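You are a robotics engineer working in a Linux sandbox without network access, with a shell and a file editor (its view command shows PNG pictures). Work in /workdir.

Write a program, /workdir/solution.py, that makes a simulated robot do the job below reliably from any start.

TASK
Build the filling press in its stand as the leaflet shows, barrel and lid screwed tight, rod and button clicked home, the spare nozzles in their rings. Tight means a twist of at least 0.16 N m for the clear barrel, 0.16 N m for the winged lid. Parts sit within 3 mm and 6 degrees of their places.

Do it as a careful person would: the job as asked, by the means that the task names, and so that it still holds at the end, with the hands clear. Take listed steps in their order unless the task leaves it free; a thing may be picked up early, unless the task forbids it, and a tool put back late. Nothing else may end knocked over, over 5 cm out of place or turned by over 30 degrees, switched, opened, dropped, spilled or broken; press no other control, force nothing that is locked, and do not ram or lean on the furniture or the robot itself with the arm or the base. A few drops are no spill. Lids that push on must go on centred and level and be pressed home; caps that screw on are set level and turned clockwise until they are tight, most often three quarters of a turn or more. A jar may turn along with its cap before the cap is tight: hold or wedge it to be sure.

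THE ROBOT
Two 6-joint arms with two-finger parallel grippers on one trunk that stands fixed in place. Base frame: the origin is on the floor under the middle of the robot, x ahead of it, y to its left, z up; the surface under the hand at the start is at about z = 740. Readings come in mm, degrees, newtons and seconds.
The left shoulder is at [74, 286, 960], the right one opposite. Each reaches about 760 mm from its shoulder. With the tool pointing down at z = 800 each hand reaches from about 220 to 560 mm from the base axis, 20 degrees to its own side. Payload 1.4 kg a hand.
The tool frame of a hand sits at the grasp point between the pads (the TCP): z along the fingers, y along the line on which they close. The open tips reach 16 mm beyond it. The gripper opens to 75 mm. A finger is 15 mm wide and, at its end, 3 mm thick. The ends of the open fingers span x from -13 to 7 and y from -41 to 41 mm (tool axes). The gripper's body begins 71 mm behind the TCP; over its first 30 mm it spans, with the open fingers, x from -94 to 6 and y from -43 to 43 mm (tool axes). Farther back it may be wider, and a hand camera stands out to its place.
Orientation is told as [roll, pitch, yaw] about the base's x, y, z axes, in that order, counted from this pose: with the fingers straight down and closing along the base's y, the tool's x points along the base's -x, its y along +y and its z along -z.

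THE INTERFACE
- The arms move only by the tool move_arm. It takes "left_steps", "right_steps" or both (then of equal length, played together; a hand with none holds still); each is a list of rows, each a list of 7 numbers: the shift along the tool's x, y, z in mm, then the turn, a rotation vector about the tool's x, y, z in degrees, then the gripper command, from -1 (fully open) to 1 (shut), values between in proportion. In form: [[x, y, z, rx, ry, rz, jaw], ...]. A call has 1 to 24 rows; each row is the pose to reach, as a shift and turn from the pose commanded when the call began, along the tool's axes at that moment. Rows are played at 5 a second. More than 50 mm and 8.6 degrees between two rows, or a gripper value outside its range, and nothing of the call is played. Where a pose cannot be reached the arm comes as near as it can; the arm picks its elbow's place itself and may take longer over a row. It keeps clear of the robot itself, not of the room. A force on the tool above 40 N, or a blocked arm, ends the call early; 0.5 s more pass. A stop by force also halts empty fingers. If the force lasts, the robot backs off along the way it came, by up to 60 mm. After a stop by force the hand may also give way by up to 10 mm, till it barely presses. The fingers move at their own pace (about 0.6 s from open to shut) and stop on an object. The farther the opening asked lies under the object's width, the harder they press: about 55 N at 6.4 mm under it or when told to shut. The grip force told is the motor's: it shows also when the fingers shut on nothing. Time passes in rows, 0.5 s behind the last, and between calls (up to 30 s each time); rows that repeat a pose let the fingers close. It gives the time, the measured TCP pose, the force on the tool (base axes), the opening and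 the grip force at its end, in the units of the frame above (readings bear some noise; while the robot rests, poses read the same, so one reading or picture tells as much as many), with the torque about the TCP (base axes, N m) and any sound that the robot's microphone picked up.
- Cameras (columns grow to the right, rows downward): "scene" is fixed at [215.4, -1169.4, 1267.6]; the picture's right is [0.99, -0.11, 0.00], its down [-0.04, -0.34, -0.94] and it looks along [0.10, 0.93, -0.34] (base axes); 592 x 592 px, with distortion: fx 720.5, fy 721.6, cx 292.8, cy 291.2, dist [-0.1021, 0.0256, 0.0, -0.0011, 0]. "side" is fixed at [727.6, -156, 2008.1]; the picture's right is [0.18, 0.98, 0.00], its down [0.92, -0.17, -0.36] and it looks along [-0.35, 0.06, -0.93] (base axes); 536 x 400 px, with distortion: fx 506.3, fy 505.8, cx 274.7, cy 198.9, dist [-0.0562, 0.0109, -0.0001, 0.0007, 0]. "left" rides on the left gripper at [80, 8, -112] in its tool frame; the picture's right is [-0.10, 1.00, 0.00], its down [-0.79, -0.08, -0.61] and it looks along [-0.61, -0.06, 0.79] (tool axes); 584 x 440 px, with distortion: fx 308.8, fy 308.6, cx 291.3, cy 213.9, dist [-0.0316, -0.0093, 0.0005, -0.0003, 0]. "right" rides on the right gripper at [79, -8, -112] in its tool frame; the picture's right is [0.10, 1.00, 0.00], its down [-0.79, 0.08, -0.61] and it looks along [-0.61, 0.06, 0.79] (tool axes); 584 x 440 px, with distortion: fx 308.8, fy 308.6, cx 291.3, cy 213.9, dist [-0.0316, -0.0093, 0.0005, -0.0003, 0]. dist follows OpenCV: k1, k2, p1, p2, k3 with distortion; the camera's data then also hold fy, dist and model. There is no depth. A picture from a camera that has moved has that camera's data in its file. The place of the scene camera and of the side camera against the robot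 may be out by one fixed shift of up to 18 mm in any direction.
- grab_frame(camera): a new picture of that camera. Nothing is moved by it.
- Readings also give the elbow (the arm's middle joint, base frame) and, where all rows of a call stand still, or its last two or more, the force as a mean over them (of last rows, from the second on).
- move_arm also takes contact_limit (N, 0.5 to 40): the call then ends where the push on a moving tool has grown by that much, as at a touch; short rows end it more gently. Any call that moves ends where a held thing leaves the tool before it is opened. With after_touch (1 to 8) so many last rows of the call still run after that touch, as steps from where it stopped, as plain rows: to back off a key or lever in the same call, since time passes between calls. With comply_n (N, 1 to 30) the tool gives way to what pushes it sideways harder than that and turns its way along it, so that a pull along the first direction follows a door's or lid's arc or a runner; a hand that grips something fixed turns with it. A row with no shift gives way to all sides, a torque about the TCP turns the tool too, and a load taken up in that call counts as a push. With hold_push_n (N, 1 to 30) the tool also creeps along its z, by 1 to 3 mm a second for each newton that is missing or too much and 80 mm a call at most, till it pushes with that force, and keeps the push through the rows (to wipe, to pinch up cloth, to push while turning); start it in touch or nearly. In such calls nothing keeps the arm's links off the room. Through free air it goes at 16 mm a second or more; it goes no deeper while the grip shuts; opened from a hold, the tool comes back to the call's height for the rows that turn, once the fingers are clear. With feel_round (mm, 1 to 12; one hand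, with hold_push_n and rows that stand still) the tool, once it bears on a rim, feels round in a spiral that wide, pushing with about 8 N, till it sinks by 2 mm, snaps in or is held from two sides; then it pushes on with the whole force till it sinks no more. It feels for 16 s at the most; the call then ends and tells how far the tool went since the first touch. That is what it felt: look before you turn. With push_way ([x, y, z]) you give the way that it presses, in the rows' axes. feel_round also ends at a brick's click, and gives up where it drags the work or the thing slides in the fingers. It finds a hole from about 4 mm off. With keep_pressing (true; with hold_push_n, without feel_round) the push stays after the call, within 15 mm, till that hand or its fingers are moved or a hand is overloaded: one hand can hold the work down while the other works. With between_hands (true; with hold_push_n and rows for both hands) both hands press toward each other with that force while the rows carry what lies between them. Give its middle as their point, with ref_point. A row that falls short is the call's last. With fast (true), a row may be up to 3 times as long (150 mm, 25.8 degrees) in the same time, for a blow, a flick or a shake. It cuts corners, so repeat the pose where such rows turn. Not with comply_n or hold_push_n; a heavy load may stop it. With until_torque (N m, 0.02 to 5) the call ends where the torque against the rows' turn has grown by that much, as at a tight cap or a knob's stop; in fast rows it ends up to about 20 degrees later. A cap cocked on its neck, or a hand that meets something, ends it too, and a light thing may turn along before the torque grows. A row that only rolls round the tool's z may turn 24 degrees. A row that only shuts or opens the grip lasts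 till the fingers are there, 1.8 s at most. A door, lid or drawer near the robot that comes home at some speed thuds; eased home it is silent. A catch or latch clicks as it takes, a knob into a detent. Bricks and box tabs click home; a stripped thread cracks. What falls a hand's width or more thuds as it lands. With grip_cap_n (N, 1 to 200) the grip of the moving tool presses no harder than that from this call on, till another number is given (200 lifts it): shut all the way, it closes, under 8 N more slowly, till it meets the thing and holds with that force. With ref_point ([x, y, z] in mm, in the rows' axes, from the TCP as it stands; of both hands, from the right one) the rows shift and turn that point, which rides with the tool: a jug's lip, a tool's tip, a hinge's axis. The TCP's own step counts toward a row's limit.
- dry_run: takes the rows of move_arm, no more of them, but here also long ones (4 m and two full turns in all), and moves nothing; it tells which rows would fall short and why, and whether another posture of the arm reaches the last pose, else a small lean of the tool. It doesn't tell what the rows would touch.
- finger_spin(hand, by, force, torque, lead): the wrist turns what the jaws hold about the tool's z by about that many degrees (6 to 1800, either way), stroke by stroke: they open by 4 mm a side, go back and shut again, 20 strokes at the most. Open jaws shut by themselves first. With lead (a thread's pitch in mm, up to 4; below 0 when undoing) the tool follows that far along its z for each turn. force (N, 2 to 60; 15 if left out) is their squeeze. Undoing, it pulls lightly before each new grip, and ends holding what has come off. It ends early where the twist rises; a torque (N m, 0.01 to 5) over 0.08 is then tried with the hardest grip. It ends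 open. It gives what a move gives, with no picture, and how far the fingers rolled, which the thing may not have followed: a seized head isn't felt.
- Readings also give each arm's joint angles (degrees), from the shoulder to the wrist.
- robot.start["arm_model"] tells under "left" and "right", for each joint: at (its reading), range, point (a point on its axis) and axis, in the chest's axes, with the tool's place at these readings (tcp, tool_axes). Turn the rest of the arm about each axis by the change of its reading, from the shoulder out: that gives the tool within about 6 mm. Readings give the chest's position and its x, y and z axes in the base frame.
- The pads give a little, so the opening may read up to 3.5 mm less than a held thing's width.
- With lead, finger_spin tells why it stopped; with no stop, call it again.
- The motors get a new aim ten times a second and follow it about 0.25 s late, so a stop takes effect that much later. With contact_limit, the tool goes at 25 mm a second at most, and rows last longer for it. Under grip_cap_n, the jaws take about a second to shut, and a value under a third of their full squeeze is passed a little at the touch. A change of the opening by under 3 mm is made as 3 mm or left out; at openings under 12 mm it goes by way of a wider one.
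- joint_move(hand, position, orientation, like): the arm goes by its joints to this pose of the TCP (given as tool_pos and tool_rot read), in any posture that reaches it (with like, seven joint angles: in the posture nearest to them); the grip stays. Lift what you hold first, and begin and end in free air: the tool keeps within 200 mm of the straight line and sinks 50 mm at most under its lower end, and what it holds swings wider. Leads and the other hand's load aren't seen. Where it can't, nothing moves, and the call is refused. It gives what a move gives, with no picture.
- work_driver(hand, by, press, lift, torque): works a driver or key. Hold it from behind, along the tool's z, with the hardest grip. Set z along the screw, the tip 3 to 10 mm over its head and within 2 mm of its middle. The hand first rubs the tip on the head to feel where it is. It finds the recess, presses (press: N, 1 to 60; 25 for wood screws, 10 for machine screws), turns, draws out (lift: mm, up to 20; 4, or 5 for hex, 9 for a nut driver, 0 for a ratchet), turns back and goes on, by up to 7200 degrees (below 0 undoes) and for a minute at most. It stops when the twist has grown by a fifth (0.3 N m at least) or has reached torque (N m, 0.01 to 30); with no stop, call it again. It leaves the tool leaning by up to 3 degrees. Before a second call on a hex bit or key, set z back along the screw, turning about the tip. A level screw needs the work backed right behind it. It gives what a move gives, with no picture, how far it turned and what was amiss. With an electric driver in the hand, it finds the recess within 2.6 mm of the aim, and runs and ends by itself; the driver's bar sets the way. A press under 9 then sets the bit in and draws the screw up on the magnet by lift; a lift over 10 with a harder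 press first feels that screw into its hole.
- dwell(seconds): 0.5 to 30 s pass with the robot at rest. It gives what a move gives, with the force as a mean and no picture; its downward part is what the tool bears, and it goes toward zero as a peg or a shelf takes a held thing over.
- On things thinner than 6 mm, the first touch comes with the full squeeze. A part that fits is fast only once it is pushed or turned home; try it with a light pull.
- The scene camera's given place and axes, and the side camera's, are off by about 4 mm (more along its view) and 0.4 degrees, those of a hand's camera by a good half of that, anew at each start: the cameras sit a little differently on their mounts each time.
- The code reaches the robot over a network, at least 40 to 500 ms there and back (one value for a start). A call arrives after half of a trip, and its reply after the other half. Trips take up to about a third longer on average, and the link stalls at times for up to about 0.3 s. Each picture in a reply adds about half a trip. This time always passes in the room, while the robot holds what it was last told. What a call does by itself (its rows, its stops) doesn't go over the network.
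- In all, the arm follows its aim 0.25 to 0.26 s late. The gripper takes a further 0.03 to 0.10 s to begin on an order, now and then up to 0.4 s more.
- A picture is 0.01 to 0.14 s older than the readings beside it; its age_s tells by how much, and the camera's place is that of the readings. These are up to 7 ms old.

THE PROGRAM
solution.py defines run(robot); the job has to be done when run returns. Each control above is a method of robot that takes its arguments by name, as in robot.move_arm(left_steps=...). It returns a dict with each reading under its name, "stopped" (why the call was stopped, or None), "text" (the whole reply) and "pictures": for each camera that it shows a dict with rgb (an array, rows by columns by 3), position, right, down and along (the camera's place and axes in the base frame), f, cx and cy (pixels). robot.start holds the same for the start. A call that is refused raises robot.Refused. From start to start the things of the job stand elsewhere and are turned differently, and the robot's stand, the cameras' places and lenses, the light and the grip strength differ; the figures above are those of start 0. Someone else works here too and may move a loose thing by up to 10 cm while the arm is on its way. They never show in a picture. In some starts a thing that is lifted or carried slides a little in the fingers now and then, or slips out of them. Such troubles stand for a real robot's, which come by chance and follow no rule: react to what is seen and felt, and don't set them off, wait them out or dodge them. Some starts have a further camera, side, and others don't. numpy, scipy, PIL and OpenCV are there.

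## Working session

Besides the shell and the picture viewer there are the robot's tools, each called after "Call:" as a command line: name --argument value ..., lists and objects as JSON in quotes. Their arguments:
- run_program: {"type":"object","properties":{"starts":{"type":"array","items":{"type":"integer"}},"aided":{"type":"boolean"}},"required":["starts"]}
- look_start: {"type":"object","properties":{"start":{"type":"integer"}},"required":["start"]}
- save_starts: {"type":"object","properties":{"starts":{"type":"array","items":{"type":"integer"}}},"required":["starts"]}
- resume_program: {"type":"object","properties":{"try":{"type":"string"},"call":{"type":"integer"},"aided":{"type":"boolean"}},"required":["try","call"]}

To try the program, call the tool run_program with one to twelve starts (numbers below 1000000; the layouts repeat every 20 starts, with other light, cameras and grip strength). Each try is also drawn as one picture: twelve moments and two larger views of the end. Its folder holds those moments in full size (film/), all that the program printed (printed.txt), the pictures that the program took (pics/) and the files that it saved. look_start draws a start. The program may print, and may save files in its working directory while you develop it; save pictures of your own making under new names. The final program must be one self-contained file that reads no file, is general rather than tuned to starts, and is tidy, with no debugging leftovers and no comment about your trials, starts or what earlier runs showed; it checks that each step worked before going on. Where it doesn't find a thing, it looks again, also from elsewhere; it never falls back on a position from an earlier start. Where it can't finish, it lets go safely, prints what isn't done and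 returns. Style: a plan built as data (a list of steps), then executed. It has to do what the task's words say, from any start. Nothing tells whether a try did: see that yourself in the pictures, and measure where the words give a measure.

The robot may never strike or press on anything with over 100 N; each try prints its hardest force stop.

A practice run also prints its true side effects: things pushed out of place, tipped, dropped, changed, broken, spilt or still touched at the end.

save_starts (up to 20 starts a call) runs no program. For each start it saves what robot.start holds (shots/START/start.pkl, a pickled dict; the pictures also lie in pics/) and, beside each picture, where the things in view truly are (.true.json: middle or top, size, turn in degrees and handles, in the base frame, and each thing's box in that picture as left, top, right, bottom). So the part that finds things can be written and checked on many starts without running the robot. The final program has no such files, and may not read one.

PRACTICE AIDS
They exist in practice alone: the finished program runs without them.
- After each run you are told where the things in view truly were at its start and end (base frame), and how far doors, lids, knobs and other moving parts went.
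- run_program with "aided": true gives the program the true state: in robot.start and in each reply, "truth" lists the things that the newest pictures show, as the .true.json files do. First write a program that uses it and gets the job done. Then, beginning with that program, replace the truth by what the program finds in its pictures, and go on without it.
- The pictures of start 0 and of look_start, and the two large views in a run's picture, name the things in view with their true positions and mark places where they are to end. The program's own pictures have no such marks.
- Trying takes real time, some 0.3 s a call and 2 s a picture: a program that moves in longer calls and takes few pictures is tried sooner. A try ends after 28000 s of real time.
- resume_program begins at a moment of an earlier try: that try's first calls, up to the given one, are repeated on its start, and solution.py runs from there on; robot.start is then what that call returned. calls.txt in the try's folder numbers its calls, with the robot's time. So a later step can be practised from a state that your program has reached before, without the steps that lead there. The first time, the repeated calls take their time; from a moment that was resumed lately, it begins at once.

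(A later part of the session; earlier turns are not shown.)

```bash
cd /workdir && ls && wc -l src/*.py && cat src/j_job.py
```

```text
bak
dev.py
dry.npy
e47.py
e48.py
e49.py
e50.py
ed.py
kin.py
lay.py
lg.sh
lib0.py
lib1.py
lib2.py
log.txt
meas.py
mk.sh
montage.py
o1.txt
o2.txt
pics
runs
sfm.py
shots
showv.py
solution.py
src
start0
surv.py
t1.py
t10.py
t11.py
t12.py
t13.py
t14.py
t15.py
t16.py
t17.py
t18.py
t19.py
t2.py
t20.py
t21.py
t22.py
t23.py
t24.py
t25.py
t26.py
t27.py
t28.py
t29.py
t3.py
t30.py
t31.py
t32.py
t33.py
t34.py
t35.py
t36.py
t37.py
t38.py
t39.py
t4.py
t40.py
t41.py
t42.py
t43.py
t44.py
t45.py
t46.py
t47.py
t48.py
t49.py
t5.py
t6.py
t7.py
t8.py
t9.py
v
x_aided.py
x_e1.py
x_fric.py
x_job.py
x_resume.py
x_run.py
x_survey.py
   194 src/a_geometry.py
   175 src/b_shapes.py
   173 src/c_views.py
   104 src/d_parts.py
   196 src/e_calibration.py
   145 src/f_arm.py
   363 src/g_space.py
   116 src/h_find.py
   251 src/i_scene.py
   557 src/j_job.py
  2274 total
# ---------------------------------------------------------------- the job

@dataclass
class Seat:
    """A part's place in the stand's frame, and heights counted from that place."""
    x: float
    z: float
    above: float         # where the part is brought to first
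    rims: tuple          # where it may catch on its way down
    rests: float         # where it comes to rest, or is let go if it drops
    drops: bool = False  # whether it falls the rest of the way
    cap: bool = False    # whether it goes over what is there, not into it
    turn: float = 0.0    # how far it is turned from its place as it is put on
    trial: bool = False  # whether it only goes on to try the thread; it first feels how high the rim is


THREAD, MM_PER_DEGREE = 6.0, 3 / 360
SEATS = {"green nozzle": Seat(RING_XS["green nozzle"], 20, above=38, rims=(), rests=1, drops=True),
         "pink nozzle": Seat(RING_XS["pink nozzle"], 20, above=38, rims=(), rests=1, drops=True),
         "ring": Seat(POCKET_X, 44, above=32, rims=(6,), rests=0),
         "yellow nozzle": Seat(POCKET_X, 23, above=50, rims=(), rests=17, drops=True),
         "barrel": Seat(POCKET_X, 47, above=38, rims=(12,), rests=THREAD),
         "piston": Seat(POCKET_X, 61, above=106, rims=(86,), rests=77, drops=True),
         "rod": Seat(POCKET_X, 72.7, above=86, rims=(11,), rests=1.5),
         "lid": Seat(POCKET_X, 136, above=56, rims=(33, 23, 11), rests=THREAD, cap=True, turn=3),
         "button": Seat(POCKET_X, 171, above=30, rims=(9.5,), rests=1.5, cap=True)}
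LID_TRIAL = replace(SEATS["lid"], above=42, rims=(11,), trial=True)

PLAN = [("set_in", "green nozzle"),
        ("set_in", "pink nozzle"),
        ("set_in", "ring"),
        ("set_in", "yellow nozzle"),
        ("screw_tight", "barrel"),
        ("try_thread", "lid"),
        ("set_in", "piston"),
        ("click_home", "rod"),
        ("screw_tight", "lid"),
        ("click_home", "button")]
TURNING_OVER = [("turn_over", "barrel"), ("screw_tight", "barrel"), ("try_thread", "lid")]

ATTEMPTS = 6
LIGHT_PUSH, FIRM_PUSH, HARD_PUSH = 3.0, 5.0, 10.0
SEARCHES = ((3, 0.7, 0), (5, 1.2, 1.5), (3, 1.5, 4))  # lean, sideways force and radius of each round of feeling for a hole
CLICK_PUSHES = (6, 10, 14, 17, 20, 24)
RISING_TWIST, TIGHT_TWIST = 0.3, 0.5  # as the joints show them, with 0.1 to 0.25 of friction
STALL = 0.35                          # how much twist beyond tight, summed over readings in a row, makes sure of it
LAST_TURN = 70.0                      # how far before the thread's end the firm grip takes over
THREAD_TURN, THREAD_DOUBT = 735.0, 40.0  # how far a tight part is turned back till it comes free
TRIAL_TURNS = (30, -15)               # a thread that has taken lets go only after it has been turned in and out again


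class Job(Scene):
    """Takes the parts and fits them."""

    def __init__(self, robot):
        super().__init__(robot)
        self.to_do = list(PLAN)

    @property
    def holder(self):
        return next((arm for arm in self.arms.values() if arm.load), None)

    # ------------------------------------------------------------ taking and putting down

    def allowed(self, grasp):
        if clearance(stack([grasp.tool]), hand_balls(grasp.opening), TRUNK, floor=0)[0] > 50:
            return True
        self.make_way(grasp.arm)
        return grasp.arm.may_descend(grasp.tool, grasp.rise, grasp.opening)

    def choose_carry(self, thing, goal):
        """A grasp, if there is any, and the site to carry the part to."""
        for _ in range(4):
            grasp, destination = self.space.next_carry(thing, goal)
            if not grasp:
                break
            if self.allowed(grasp):
                return grasp, destination
            self.space.failures.append(grasp)
        return next(filter(self.allowed, self.space.loose_grasps(thing)[:100]), None), None

    def reach_over(self, grasp):
        """Brings the open hand above the grasp and takes a picture. The grasp counts as failed till the fingers hold the part."""
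        self.space.failures.append(grasp)
        grasp.arm.opening = grasp.opening
        return self.look_at_close(grasp.arm, grasp.tool.shifted(Z * grasp.rise))

    def close_on(self, thing, pose, grasp):
        arm, tool = grasp.arm, pose * grasp.pose
        for up, tolerance in ((grasp.rise, 6), (20, 3), (0, 1.3)):
            if up < grasp.rise or length((arm.tool.pos - tool.pos)[:2]) > tolerance:
                arm.settle_at(tool.shifted(Z * up), tolerance)
                if length(arm.tool.pos - tool.pos - Z * up) > tolerance + 4:
                    log("  off", up, tool.step_to(arm.tool), arm.exerted(arm.tool.pos)[:3], arm.aim - arm.q)
                    raise Trouble(f"the fingers did not get round the {thing.name}")
        before = tool.step_to(arm.tool)[:3]
        arm.grip(thing.force)
        log("  grip", before, tool.step_to(arm.tool)[:3], arm.width)
        held = arm.tool.inverse * pose
        held = held.shifted(-Y * held(Z * grasp.pose(GRIP_POINT)[2])[1])
        arm.load, thing.pose = Load(thing, grasp.hold, held, held), None
        if not arm.holding:
            raise Trouble(f"the fingers missed the {thing.name}")
        self.space.failures.pop()

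    def take(self, thing, goal):
        """Picks the part up and gives the site to carry it to: the goal, a place for a new grasp, or None for any free spot."""
        for _ in range(8):
            grasp, destination = self.choose_carry(thing, goal)
            if not grasp:
                self.drag(thing)
                continue
            log("take", thing.name, grasp.arm.side, "tilt", round(bearing([abs(grasp.pose.axis[2]), grasp.pose.rot[2, 0] * -1])), grasp.hold.fingertips, grasp.hold.from_below, thing.pose.pos,
                "to goal" if destination is goal else destination and ("relay", destination.pose.pos, upright(destination.pose)))
            thing.pose = grasp.site.pose
            pose = self.measure_loose(thing, self.reach_over(grasp))
            if pose and length((pose.pos - grasp.site.pose.pos)[:2]) < 7:
                self.close_on(thing, pose, grasp)
                grasp.arm.move_to(grasp.arm.tool.shifted((pose.axis if upright(pose) else Z) * grasp.site.rise))
                self.measure_load(grasp.arm, grasp.arm.look())
                return destination
            self.space.failures.pop()
        raise Trouble(f"the {thing.name} is never where it was seen")

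    def measure_loose(self, thing, view):
        """The pose of a loose part as the view shows it; if it doesn't, the part is looked for and None is given."""
        pose = self.measure(thing, view, FAINT_MATCH if thing.confirmed else GOOD_MATCH)
        thing.confirmed = False
        if not pose:
            self.locate(thing, thing.pose.pos)
        return pose

    def drag(self, thing):
        """Draws a part that the fingers cannot get round to a better place, with the shut fingertips resting on it."""
        choice = self.space.best_drag(thing)
        if not choice:
            raise Trouble(f"the {thing.name} lies where no hand can get at it")
        (arm, tool, shift), planned = choice, thing.pose
        log("drag", thing.name, arm.side, tool.pos, round(angle_between(tool.axis, -Z)), shift)
        arm.opening = 0.0
        pose = self.measure_loose(thing, self.look_at_close(arm, tool.shifted(Z * 35)))
        if pose:
            tool = tool.shifted(pose.pos - planned.pos)
            arm.settle_at(tool.shifted(Z * 8), 2)
            arm.move_to(tool.shifted(-Z * 8), pace=3)
            start = arm.loaded_tool()
            arm.play([arm.pressing_aim(start.shifted(shift * k), start(FINGERTIP) + shift * k, -Z * FIRM_PUSH) for k in np.linspace(0, 1, 20)])
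            log("  dragged", tool.step_to(start)[:3], start.step_to(arm.loaded_tool())[:3], SPY.tr(thing.name))
            arm.move_to(arm.tool.shifted(Z * 35))
            thing.pose = thing.pose.shifted(shift)
            self.locate(thing, thing.pose.pos)

    def let_go(self, arm, site):
        load = arm.load
        load.thing.pose, arm.load = arm.tool * load.pose, None
        arm.open_to(site.opening(load.hold))
        arm.move_to(arm.tool.shifted(Z * max(site.rise, load.hold.rise)))

    def put_down(self, arm, site=None):
        """Sets the load on the table, at the site if the hand can get there."""
        thing = arm.load.thing
        if not site or np.isinf(self.space.placing(arm, site)[1]):
            sites = [] if arm.load.hold.loose else self.space.waysides(thing)
            site = min(sites, key=lambda s: self.space.placing(arm, s)[1], default=None)
            if not site or np.isinf(self.space.placing(arm, site)[1]):
                return self.let_down(arm)
        self.measure_load(arm, self.look_at_close(arm, self.space.placing(arm, site)[0].shifted(Z * 30)))
        tool = nearest_placing(arm, site)
        arm.move_to(tool.shifted(Z * 6))
        arm.move_to(tool.shifted(-Z * 2), pace=4)
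        log("  put down", tool.step_to(arm.tool))
        self.let_go(arm, site)
        thing.pose = settled(thing, thing.pose)

    def let_down(self, arm):
        """Lets the load go just over the table, and looks how it has come to rest."""
        thing, tool = arm.load.thing, self.space.letting_down(arm)
        if not tool:
            raise Trouble(f"there is no place to put the {thing.name} down")
        log("  let down", tool.pos, round(angle_between(tool.axis, -Z)), "lean", round(angle_between((tool * arm.load.pose).axis, Z)))
        self.travel(arm, tool.shifted(Z * 30))
        arm.settle_at(tool, 2)
        self.let_go(arm, Site(tool))
        self.locate(thing, thing.pose.pos)

    def fetch(self, thing, goal):
        """Ends with the part in a hand, in a grasp that suits the goal."""
        for _ in range(6):
            destination = goal if self.holder else self.take(thing, goal)
            if destination is goal and self.suits(self.holder, goal):
                return self.holder
            self.put_down(self.holder, destination if destination is not goal else None)
        raise Trouble(f"no grasp on the {thing.name} suits its seat")

    def suits(self, arm, goal):
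        load = arm.load
        fingertips = load.pose.inverse([(-5, 0, 15), (7, 0, 15)])[:, 2].min()
        too_low = load.thing.stands_well and fingertips < load.hold.fingertips - 3
        return not too_low and not load.hold.loose and np.isfinite(self.space.placing(arm, goal)[1])

    # ------------------------------------------------------------ bringing a part into its hole

    def site(self, thing, seat, height, rise):
        touching = [self.stand] + [other for other, place in self.seated.items() if place.pos[0] == seat.x]
        return Site(self.stand.pose * Pose([seat.x, 0, seat.z + height]), rise, tuple(touching), play=20 if seat.rests == THREAD else 12,
                    lean_effort=3 if thing.shape is BARREL else 1.5, turn_step=60 if thing.shape is RING else 15)

    def entry(self, thing, seat):
        """The site at which the hand is lowest while it brings the part."""
        site = self.site(thing, seat, seat.rests, seat.above - seat.rests)
        if seat is SEATS["lid"]:  # the thread is two turns long, so the wings end as they begin: best along the stand
            return replace(site, askew_effort=7)
        return replace(site, swing=TRIAL_TURNS) if seat.trial else site

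    def note_seated(self, thing, height):
        """Notes that the part is in its hole, so far above its seat."""
        seat, pose = SEATS[thing.name], thing.pose or self.holder.tool * self.holder.load.pose
        self.seated[thing] = self.brought[thing] = Pose([seat.x, 0, seat.z + height], turn_z(pose.yaw - self.stand.pose.yaw))
        thing.pose = thing.pose and self.stand.pose * self.seated[thing]

    def height(self, thing):
        return self.seated[thing].pos[2] - SEATS[thing.name].z

    def insert(self, thing, seat):
        """Brings the part into its hole, where the hand still holds it, and gives the height that it gets down to."""
        for ahead in (0, 2.5, -2.5, 0, 5, -5):
            site = self.entry(thing, seat)
            arm = self.fetch(thing, site)
            tool = self.space.placing(arm, site)[0].shifted(Z * site.rise)
            view = self.look_at_close(arm, tool) if length(tool.step_to(arm.tool)) > 8 else arm.look()
            self.measure_load(arm, view)
            place = self.measure_stand(view) * Pose([seat.x, 0, seat.z])
            if not self.suits(arm, self.entry(thing, seat)):
                continue
            tool = nearest_placing(arm, replace(site, pose=place * Pose(rot=turn_z(seat.turn))))
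            height = self.lower(arm, seat, place, tool.shifted(np.cross(tool.rot[:, 1], Z) * ahead))
            if height is not None:
                return height
            arm.play([arm.q])
            arm.move_to(tool.shifted(Z * seat.above))
        raise Trouble(f"the {thing.name} does not go into its hole")

    def lower(self, arm, seat, place, tool):
        """Lowers the load past each rim; tool is the pose that has it seated. Gives the height it gets to, or None if it sticks."""
        def height():
            return (place.inverse * arm.loaded_tool() * arm.load.pose).pos[2]

        def touch(pose, rim):
            arm.settle_at(pose.shifted(Z * (rim + 5)))
            report(arm, place, "over")
            arm.move_to(pose.shifted(Z * (rim - 5)), pace=3)
            report(arm, place, "touch")

        arm.settle_at(tool.shifted(Z * (seat.above - 6)), 1.5)
        if seat.trial:
            beside = tool.shifted(np.cross(tool.rot[:, 1], Z) * 10)
            touch(beside, seat.rims[0])
            tool, place = (pose.shifted(Z * (height() - seat.rims[0])) for pose in (tool, place))
            arm.move_to(beside.shifted(Z * (seat.rims[0] + 12)))

        def gets_below(level):
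            """Feels for the hole for as long as the load stands above this height."""
            for search in SEARCHES:
                if height() > level:
                    self.feel(arm, tool.shifted(Z * (height() - 2)), place(Z * (height() - 2)), seat.cap, *search)
                    report(arm, place, "rocked")
            return height() < level

        for rim, below in zip(seat.rims, (*seat.rims[1:], seat.rests)):
            level = rim - min(3.5, (rim - below) / 2)
            if height() > level:
                touch(tool, rim)
            if height() > rim + 6 or not gets_below(level):
                return None
        if seat.rims:
            tool = tool.shifted((arm.loaded_tool().pos - tool.pos) * [1, 1, 0])
        if seat.drops:
            arm.settle_at(tool.shifted(Z * min(seat.rests + 12, height())))
            arm.move_to(tool.shifted(Z * seat.rests), pace=4)
        else:
            self.push(arm, LIGHT_PUSH)
            if height() > seat.rests + 4.5 and gets_below(seat.rests + 4.5):
                self.push(arm, LIGHT_PUSH)
        report(arm, place, "down")
        if seat.trial and height() > seat.rests / 2:
            self.feel(arm, arm.loaded_tool(), place(Z * height()), seat.cap, 2, 0, 0)
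            self.push(arm, FIRM_PUSH)
            report(arm, place, "shaken down")
        return height() if height() < seat.rests + 4.5 else None

    def feel(self, arm, tool, point, cap, lean, drag, radius):
        """Rocks the load round under a light push, drawing it the way that hooks its lowest edge behind the rim."""
        angles = np.arange(0, 541, 30)
        aims = []
        for angle, share in zip(angles, np.minimum(1, np.minimum(angles, angles[-1] - angles) / 90)):
            way = turn_z(angle + (90 if cap else -90))[:, 0] * share
            rocked = tool.turned_about(point, rotation(turn_z(angle)[:, 0] * lean * share)).shifted(way * radius)
            aims.append(arm.pressing_aim(rocked, point, way * drag - Z * LIGHT_PUSH * min(1, (angle + 30) / 90)))
        arm.play(aims)

    def push(self, arm, *forces):
        """Presses the load straight down where it is, with one force after the other."""
        part = arm.loaded_tool() * arm.load.pose
        tool = arm.loaded_tool().turned_about(part.pos, turn_onto(part.axis, Z))
        arm.play([arm.pressing_aim(tool, part.pos, -Z * force) for force in np.repeat(forces, 2)])

    # ------------------------------------------------------------ parts that are in their holes

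    def take_seated(self, thing, turn, firm=True):
        """Grips a part that is in its hole, so that as much as can be of this clockwise turn is in reach."""
        for _ in range(3):
            site = replace(self.site(thing, SEATS[thing.name], 0, 40), pose=thing.pose)
            grasp = self.space.best_stroke(thing, site, turn, firm)
            if not grasp:
                break
            log("  stroke", grasp.arm.side, round(angle_between(grasp.pose.axis, -Z)), grasp.hold.fingertips)
            view = self.reach_over(grasp)
            pose = thing.shape is LID and self.measure(thing, view, GOOD_MATCH, turn=45)
            if pose:
                self.note_seated(thing, self.height(thing) + wrap(pose.yaw - site.pose.yaw) * MM_PER_DEGREE)
            else:
                pose = self.measure_stand(view) * self.seated[thing]
            if abs(wrap(pose.yaw - site.pose.yaw)) < 8:
                self.close_on(thing, Pose(pose.pos, turn_z(pose.yaw)), grasp)
                return grasp.arm
            self.space.failures.pop()
        raise Trouble(f"no hand can get at the {thing.name}")

    def release(self, thing):
        arm, seat = self.holder, SEATS[thing.name]
        if not seat.drops:
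            arm.play([arm.q])
        self.let_go(arm, self.site(thing, seat, 0, 29 if thing.shape is PISTON else 40))
        self.note_seated(thing, self.height(thing))
        return arm

    def thread_poses(self, arm, start, angles):
        axis = (start * arm.load.pose).pos
        return [start.turned_about(axis, turn_z(-angle)).shifted(-Z * angle * MM_PER_DEGREE) for angle in angles]

    def room_to_turn(self, arm, way):
        """How far the arm can turn its seated load: clockwise if way is 1, anticlockwise if it is -1."""
        thing, tools = arm.load.thing, self.thread_poses(arm, arm.loaded_tool(), way * np.arange(5, 211, 5))
        efforts = self.space.efforts(arm, thing, arm.load.hold, stack(tools), self.site(thing, SEATS[thing.name], 0, 40), spare=False)
        return 5.0 * np.cumprod(np.isfinite(efforts)).sum()

    def turn(self, arm, start, first, last, push):
        """Turns the load from one clockwise angle to another, counted from the start, and gives the twist that it then exerts."""
        thing, axis = arm.load.thing, (start * arm.load.pose).pos
        angles = np.linspace(first, last, 4 + int(abs(last - first) / 6))[1:]
        arm.play([arm.pressing_aim(tool, axis, -Z * push) for tool in self.thread_poses(arm, start, angles)])
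        if thing in self.seated:
            self.seated[thing] = self.seated[thing].moved([0, 0, (first - last) * MM_PER_DEGREE, 0, 0, first - last])
        return -arm.exerted(axis, -Z * push)[5]

    def turns_left(self, thing):
        return self.height(thing) / MM_PER_DEGREE

    def tighten(self, arm, warily):
        """Turns the seated load clockwise as far as the arm can, and tells whether it stalled."""
        thing, start, room = arm.load.thing, arm.loaded_tool(), self.room_to_turn(arm, 1)
        angle = twist = excess = 0.0
        all_ = []
        while excess < STALL and angle < room:
            running = 0 if warily else self.turns_left(thing) - LAST_TURN
            if running < 1 and arm.load.hold.effort > 1 and angle > 0:
                break
            step = 1.5 if excess else 3 if twist > RISING_TWIST and running < 1 else np.clip(running, 6, 45)
            last = min(angle + step, room)
            twist = self.turn(arm, start, angle, last, FIRM_PUSH if running < 1 else LIGHT_PUSH)
            angle, excess = last, max(excess + twist - TIGHT_TWIST, 0)
            all_.append(twist)
        log("  turned", round(angle), "left", round(self.turns_left(thing)), np.array(all_))
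        return excess >= STALL

    def lift_off(self, arm, angles):
        """Turns the load through the angles, which free it from its thread, and lifts it; the rest must stay behind."""
        self.seated.pop(arm.load.thing, None)
        for _ in range(3):
            start = arm.loaded_tool()
            for first, last in zip((0, *angles), angles):
                log("  free", last, round(self.turn(arm, start, first, last, LIGHT_PUSH / 2), 2))
            free = arm.loaded_tool()
            arm.move_to(free.shifted(Z * 35), pace=6)
            if not self.shown_risen(arm.look(), 35):
                return
            arm.settle_at(free.shifted(Z * 10))
            arm.move_to(free, pace=3)
            self.feel(arm, free, (free * arm.load.pose).pos, False, *SEARCHES[0])
            angles = TRIAL_TURNS
        raise Trouble(f"the {arm.load.thing.name} does not come off")

    def shown_risen(self, view, rise):
        """Whether the view shows the parts of the press that much above their seats rather than in them."""
        press = Group([(thing.shape, seat) for thing, seat in self.seated.items() if seat.pos[0] == POCKET_X])
        stand = search_shape(STAND, [self.stand.pose], view, (2.5, 2.5, 2, 0.2, 0.2, 3), blockers=self.blockers(self.stand, self.stand.pose)).pose
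        stayed, risen = (search_shape(press, [stand.shifted(Z * up)], view, (1, 1, 1, 1, 1, 0.5), blockers=[(STAND, stand)]) for up in (0, rise))
        log("  risen?", round(stayed.match, 2), stayed.count, round(risen.match, 2), risen.count, view=view, items=[(press, stayed.pose)])
        return risen.match > max(0.5, stayed.match + 0.1)

    def shown_seated(self, thing, view):
        expected = self.measure_stand(view, without=thing) * self.seated[thing]
        fit = search_shape(thing.shape, [expected], view, (1, 1, 1, 1, 1, 10), blockers=self.blockers(thing, expected))
        log("  check", thing.name, round(fit.match, 2), fit.count, expected.step_to(fit.pose), view=view, items=[(thing.shape, fit.pose)])
        return fit.match > 0.5 and fit.count > 25 and length(fit.pose.pos - expected.pos) < 4 and angle_between(fit.pose.axis, Z) < 6

    def check(self, thing, arm):
        """Makes sure that the part is in its hole, if need be from other sides."""
        if self.shown_seated(thing, arm.look()):
            return
        for view in best_views(thing.pose.pos, self.overview, 3):
            if any(self.shown_seated(thing, v) for v in self.look_from([(view.side, self.calibration.tool(view.side, view.q))])):
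                return
        seat, expected = self.seated.pop(thing), thing.pose
        self.locate(thing, expected.pos)
        if length(thing.pose.pos - expected.pos) > 5 or angle_between(thing.pose.axis, Z) > 6:
            raise Trouble(f"the {thing.name} was not in its seat")
        self.seated[thing], thing.pose = seat, expected

    # ------------------------------------------------------------ the steps of the plan

    def bring(self, thing):
        if thing not in self.seated:
            seat = SEATS[thing.name]
            self.insert(thing, seat)
            self.note_seated(thing, 0.0 if seat.drops else seat.rests)

    def set_in(self, thing):
        self.bring(thing)
        self.check(thing, self.release(thing) if self.holder else min(self.arms.values(), key=lambda arm: arm.parked))

    def try_thread(self, lid):
        """The barrel's ends look alike, but the lid's thread takes on only one: on the other the lid sinks right down."""
        barrel = self.things["barrel"]
        if not barrel.top_known:
            takes = self.insert(lid, LID_TRIAL) > THREAD / 2
            log("  thread takes", takes, SPY.tr("barrel"))
            self.lift_off(self.holder, TRIAL_TURNS)
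            barrel.top_known = True
            if not takes:
                self.to_do[1:1] = TURNING_OVER
        if self.holder:
            self.put_down(self.holder)

    def turn_over(self, thing):
        """Unscrews the part, stands it on the table and from now on takes its other end for the top."""
        thing.top_known = False
        while thing in self.seated:
            to_go = THREAD_TURN - self.turns_left(thing)
            arm = self.take_seated(thing, -to_go - THREAD_DOUBT)
            room = self.room_to_turn(arm, -1)
            if to_go + THREAD_DOUBT <= room or to_go <= THREAD_DOUBT + 1:
                self.lift_off(arm, (-min(to_go + THREAD_DOUBT, room),))
            else:
                start, angle = arm.loaded_tool(), min(room, to_go - THREAD_DOUBT)
                loosen = min(angle, 20) * (to_go > THREAD_TURN - 20)
                log("  loosen", self.turn(arm, start, 0, -loosen, HARD_PUSH) if loosen else "")
                log("  undo", angle, "of", to_go, self.turn(arm, start, -loosen, -angle, LIGHT_PUSH))
                self.release(thing)
        if self.holder:
            self.put_down(self.holder)
            thing.pose, thing.top_known = end_for_end(thing.shape, thing.pose), True

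    def screw_tight(self, thing):
        """A stall before the thread's end may be the arm's own; it counts only if it comes again in a new grasp."""
        self.bring(thing)
        doubtful = False
        for _ in range(30):
            to_go = self.turns_left(thing)
            if to_go < -360:
                break
            arm = self.holder or self.take_seated(thing, max(to_go, 0) + 45, doubtful or to_go < LAST_TURN + 10)
            stalled = self.tighten(arm, doubtful)
            self.release(thing)
            left = self.turns_left(thing)
            if stalled and (left < 3 or doubtful and to_go - left < 46):
                self.note_seated(thing, 0.0)
                return self.check(thing, arm)
            doubtful = stalled
        raise Trouble(f"the {thing.name} does not get tight")

    def click_home(self, thing):
        self.bring(thing)
        arm = self.holder or self.take_seated(thing, 15)
        for force in CLICK_PUSHES:
            if not arm.clicked:
                self.push(arm, force, force, LIGHT_PUSH)  # a call that ended on the full push would count as blocked
                report(arm, self.stand.pose * self.seated[thing], f"{force} N")
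        if not arm.clicked:
            del self.seated[thing]
            arm.play([arm.q])
            arm.move_to(arm.tool.shifted(Z * (SEATS[thing.name].above - 40)))
            raise Trouble(f"the {thing.name} does not click")
        self.note_seated(thing, 0.0)
        self.check(thing, self.release(thing))

    def recover(self):
        """Gets the hands into free air, and finds a part again that got away."""
        lost = None
        for arm in self.arms.values():
            if arm.parked and not arm.load:
                arm.take_aim()
                continue
            arm.play([arm.q] * 2)
            if arm.load and arm.load.thing in self.seated:
                self.release(arm.load.thing)
            elif arm.load and not arm.holding:
                lost, arm.load.thing.pose, arm.load = arm.load.thing, arm.tool * arm.load.pose, None
            if not arm.load:
                arm.open_to(arm.width + 12)
            tools = [arm.tool.shifted(Z * up) for up in (50, 30, 15, 0)]
            arm.move_to(next((t for t in tools if joint_margins(arm.reading_for(t)).min() > 1), arm.tool))
            arm.take_aim()
        if lost:
            self.locate(lost, lost.pose.pos)

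    def carry_out(self, action, name):
        for arm in self.arms.values():
            arm.heard = ""
        for attempt in range(ATTEMPTS):
            try:
                if attempt:
                    self.recover()
                return getattr(self, action)(self.things[name])
            except Trouble as trouble:
                print(f"{name}: {trouble}")
                log("TROUBLE", trouble)
        raise Trouble(f"the {name} could not be fitted")

    def work(self):
        while self.to_do:
            log("=====", *self.to_do[0])
            self.carry_out(*self.to_do[0])
            log("truth", SPY.tr(self.to_do[0][1]))
            self.to_do.pop(0)

    def stand_clear(self):
        if self.holder and self.holder.load.thing in self.seated:
            self.release(self.holder.load.thing)
        elif self.holder:
            self.put_down(self.holder)
        for arm in self.arms.values():
            self.park(arm)


def run(robot):
    job = Job(robot)
    try:
        job.survey()
        job.work()
        print("The filling press is built.")
    except (Trouble, robot.Refused) as trouble:
        print(f"Stopped: {trouble}. Not done: {', '.join(' '.join(step).replace('_', ' ') for step in job.to_do)}.")
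    try:
        job.stand_clear()
    except (Trouble, robot.Refused) as trouble:
        print(f"The hands could not be drawn back: {trouble}.")
```

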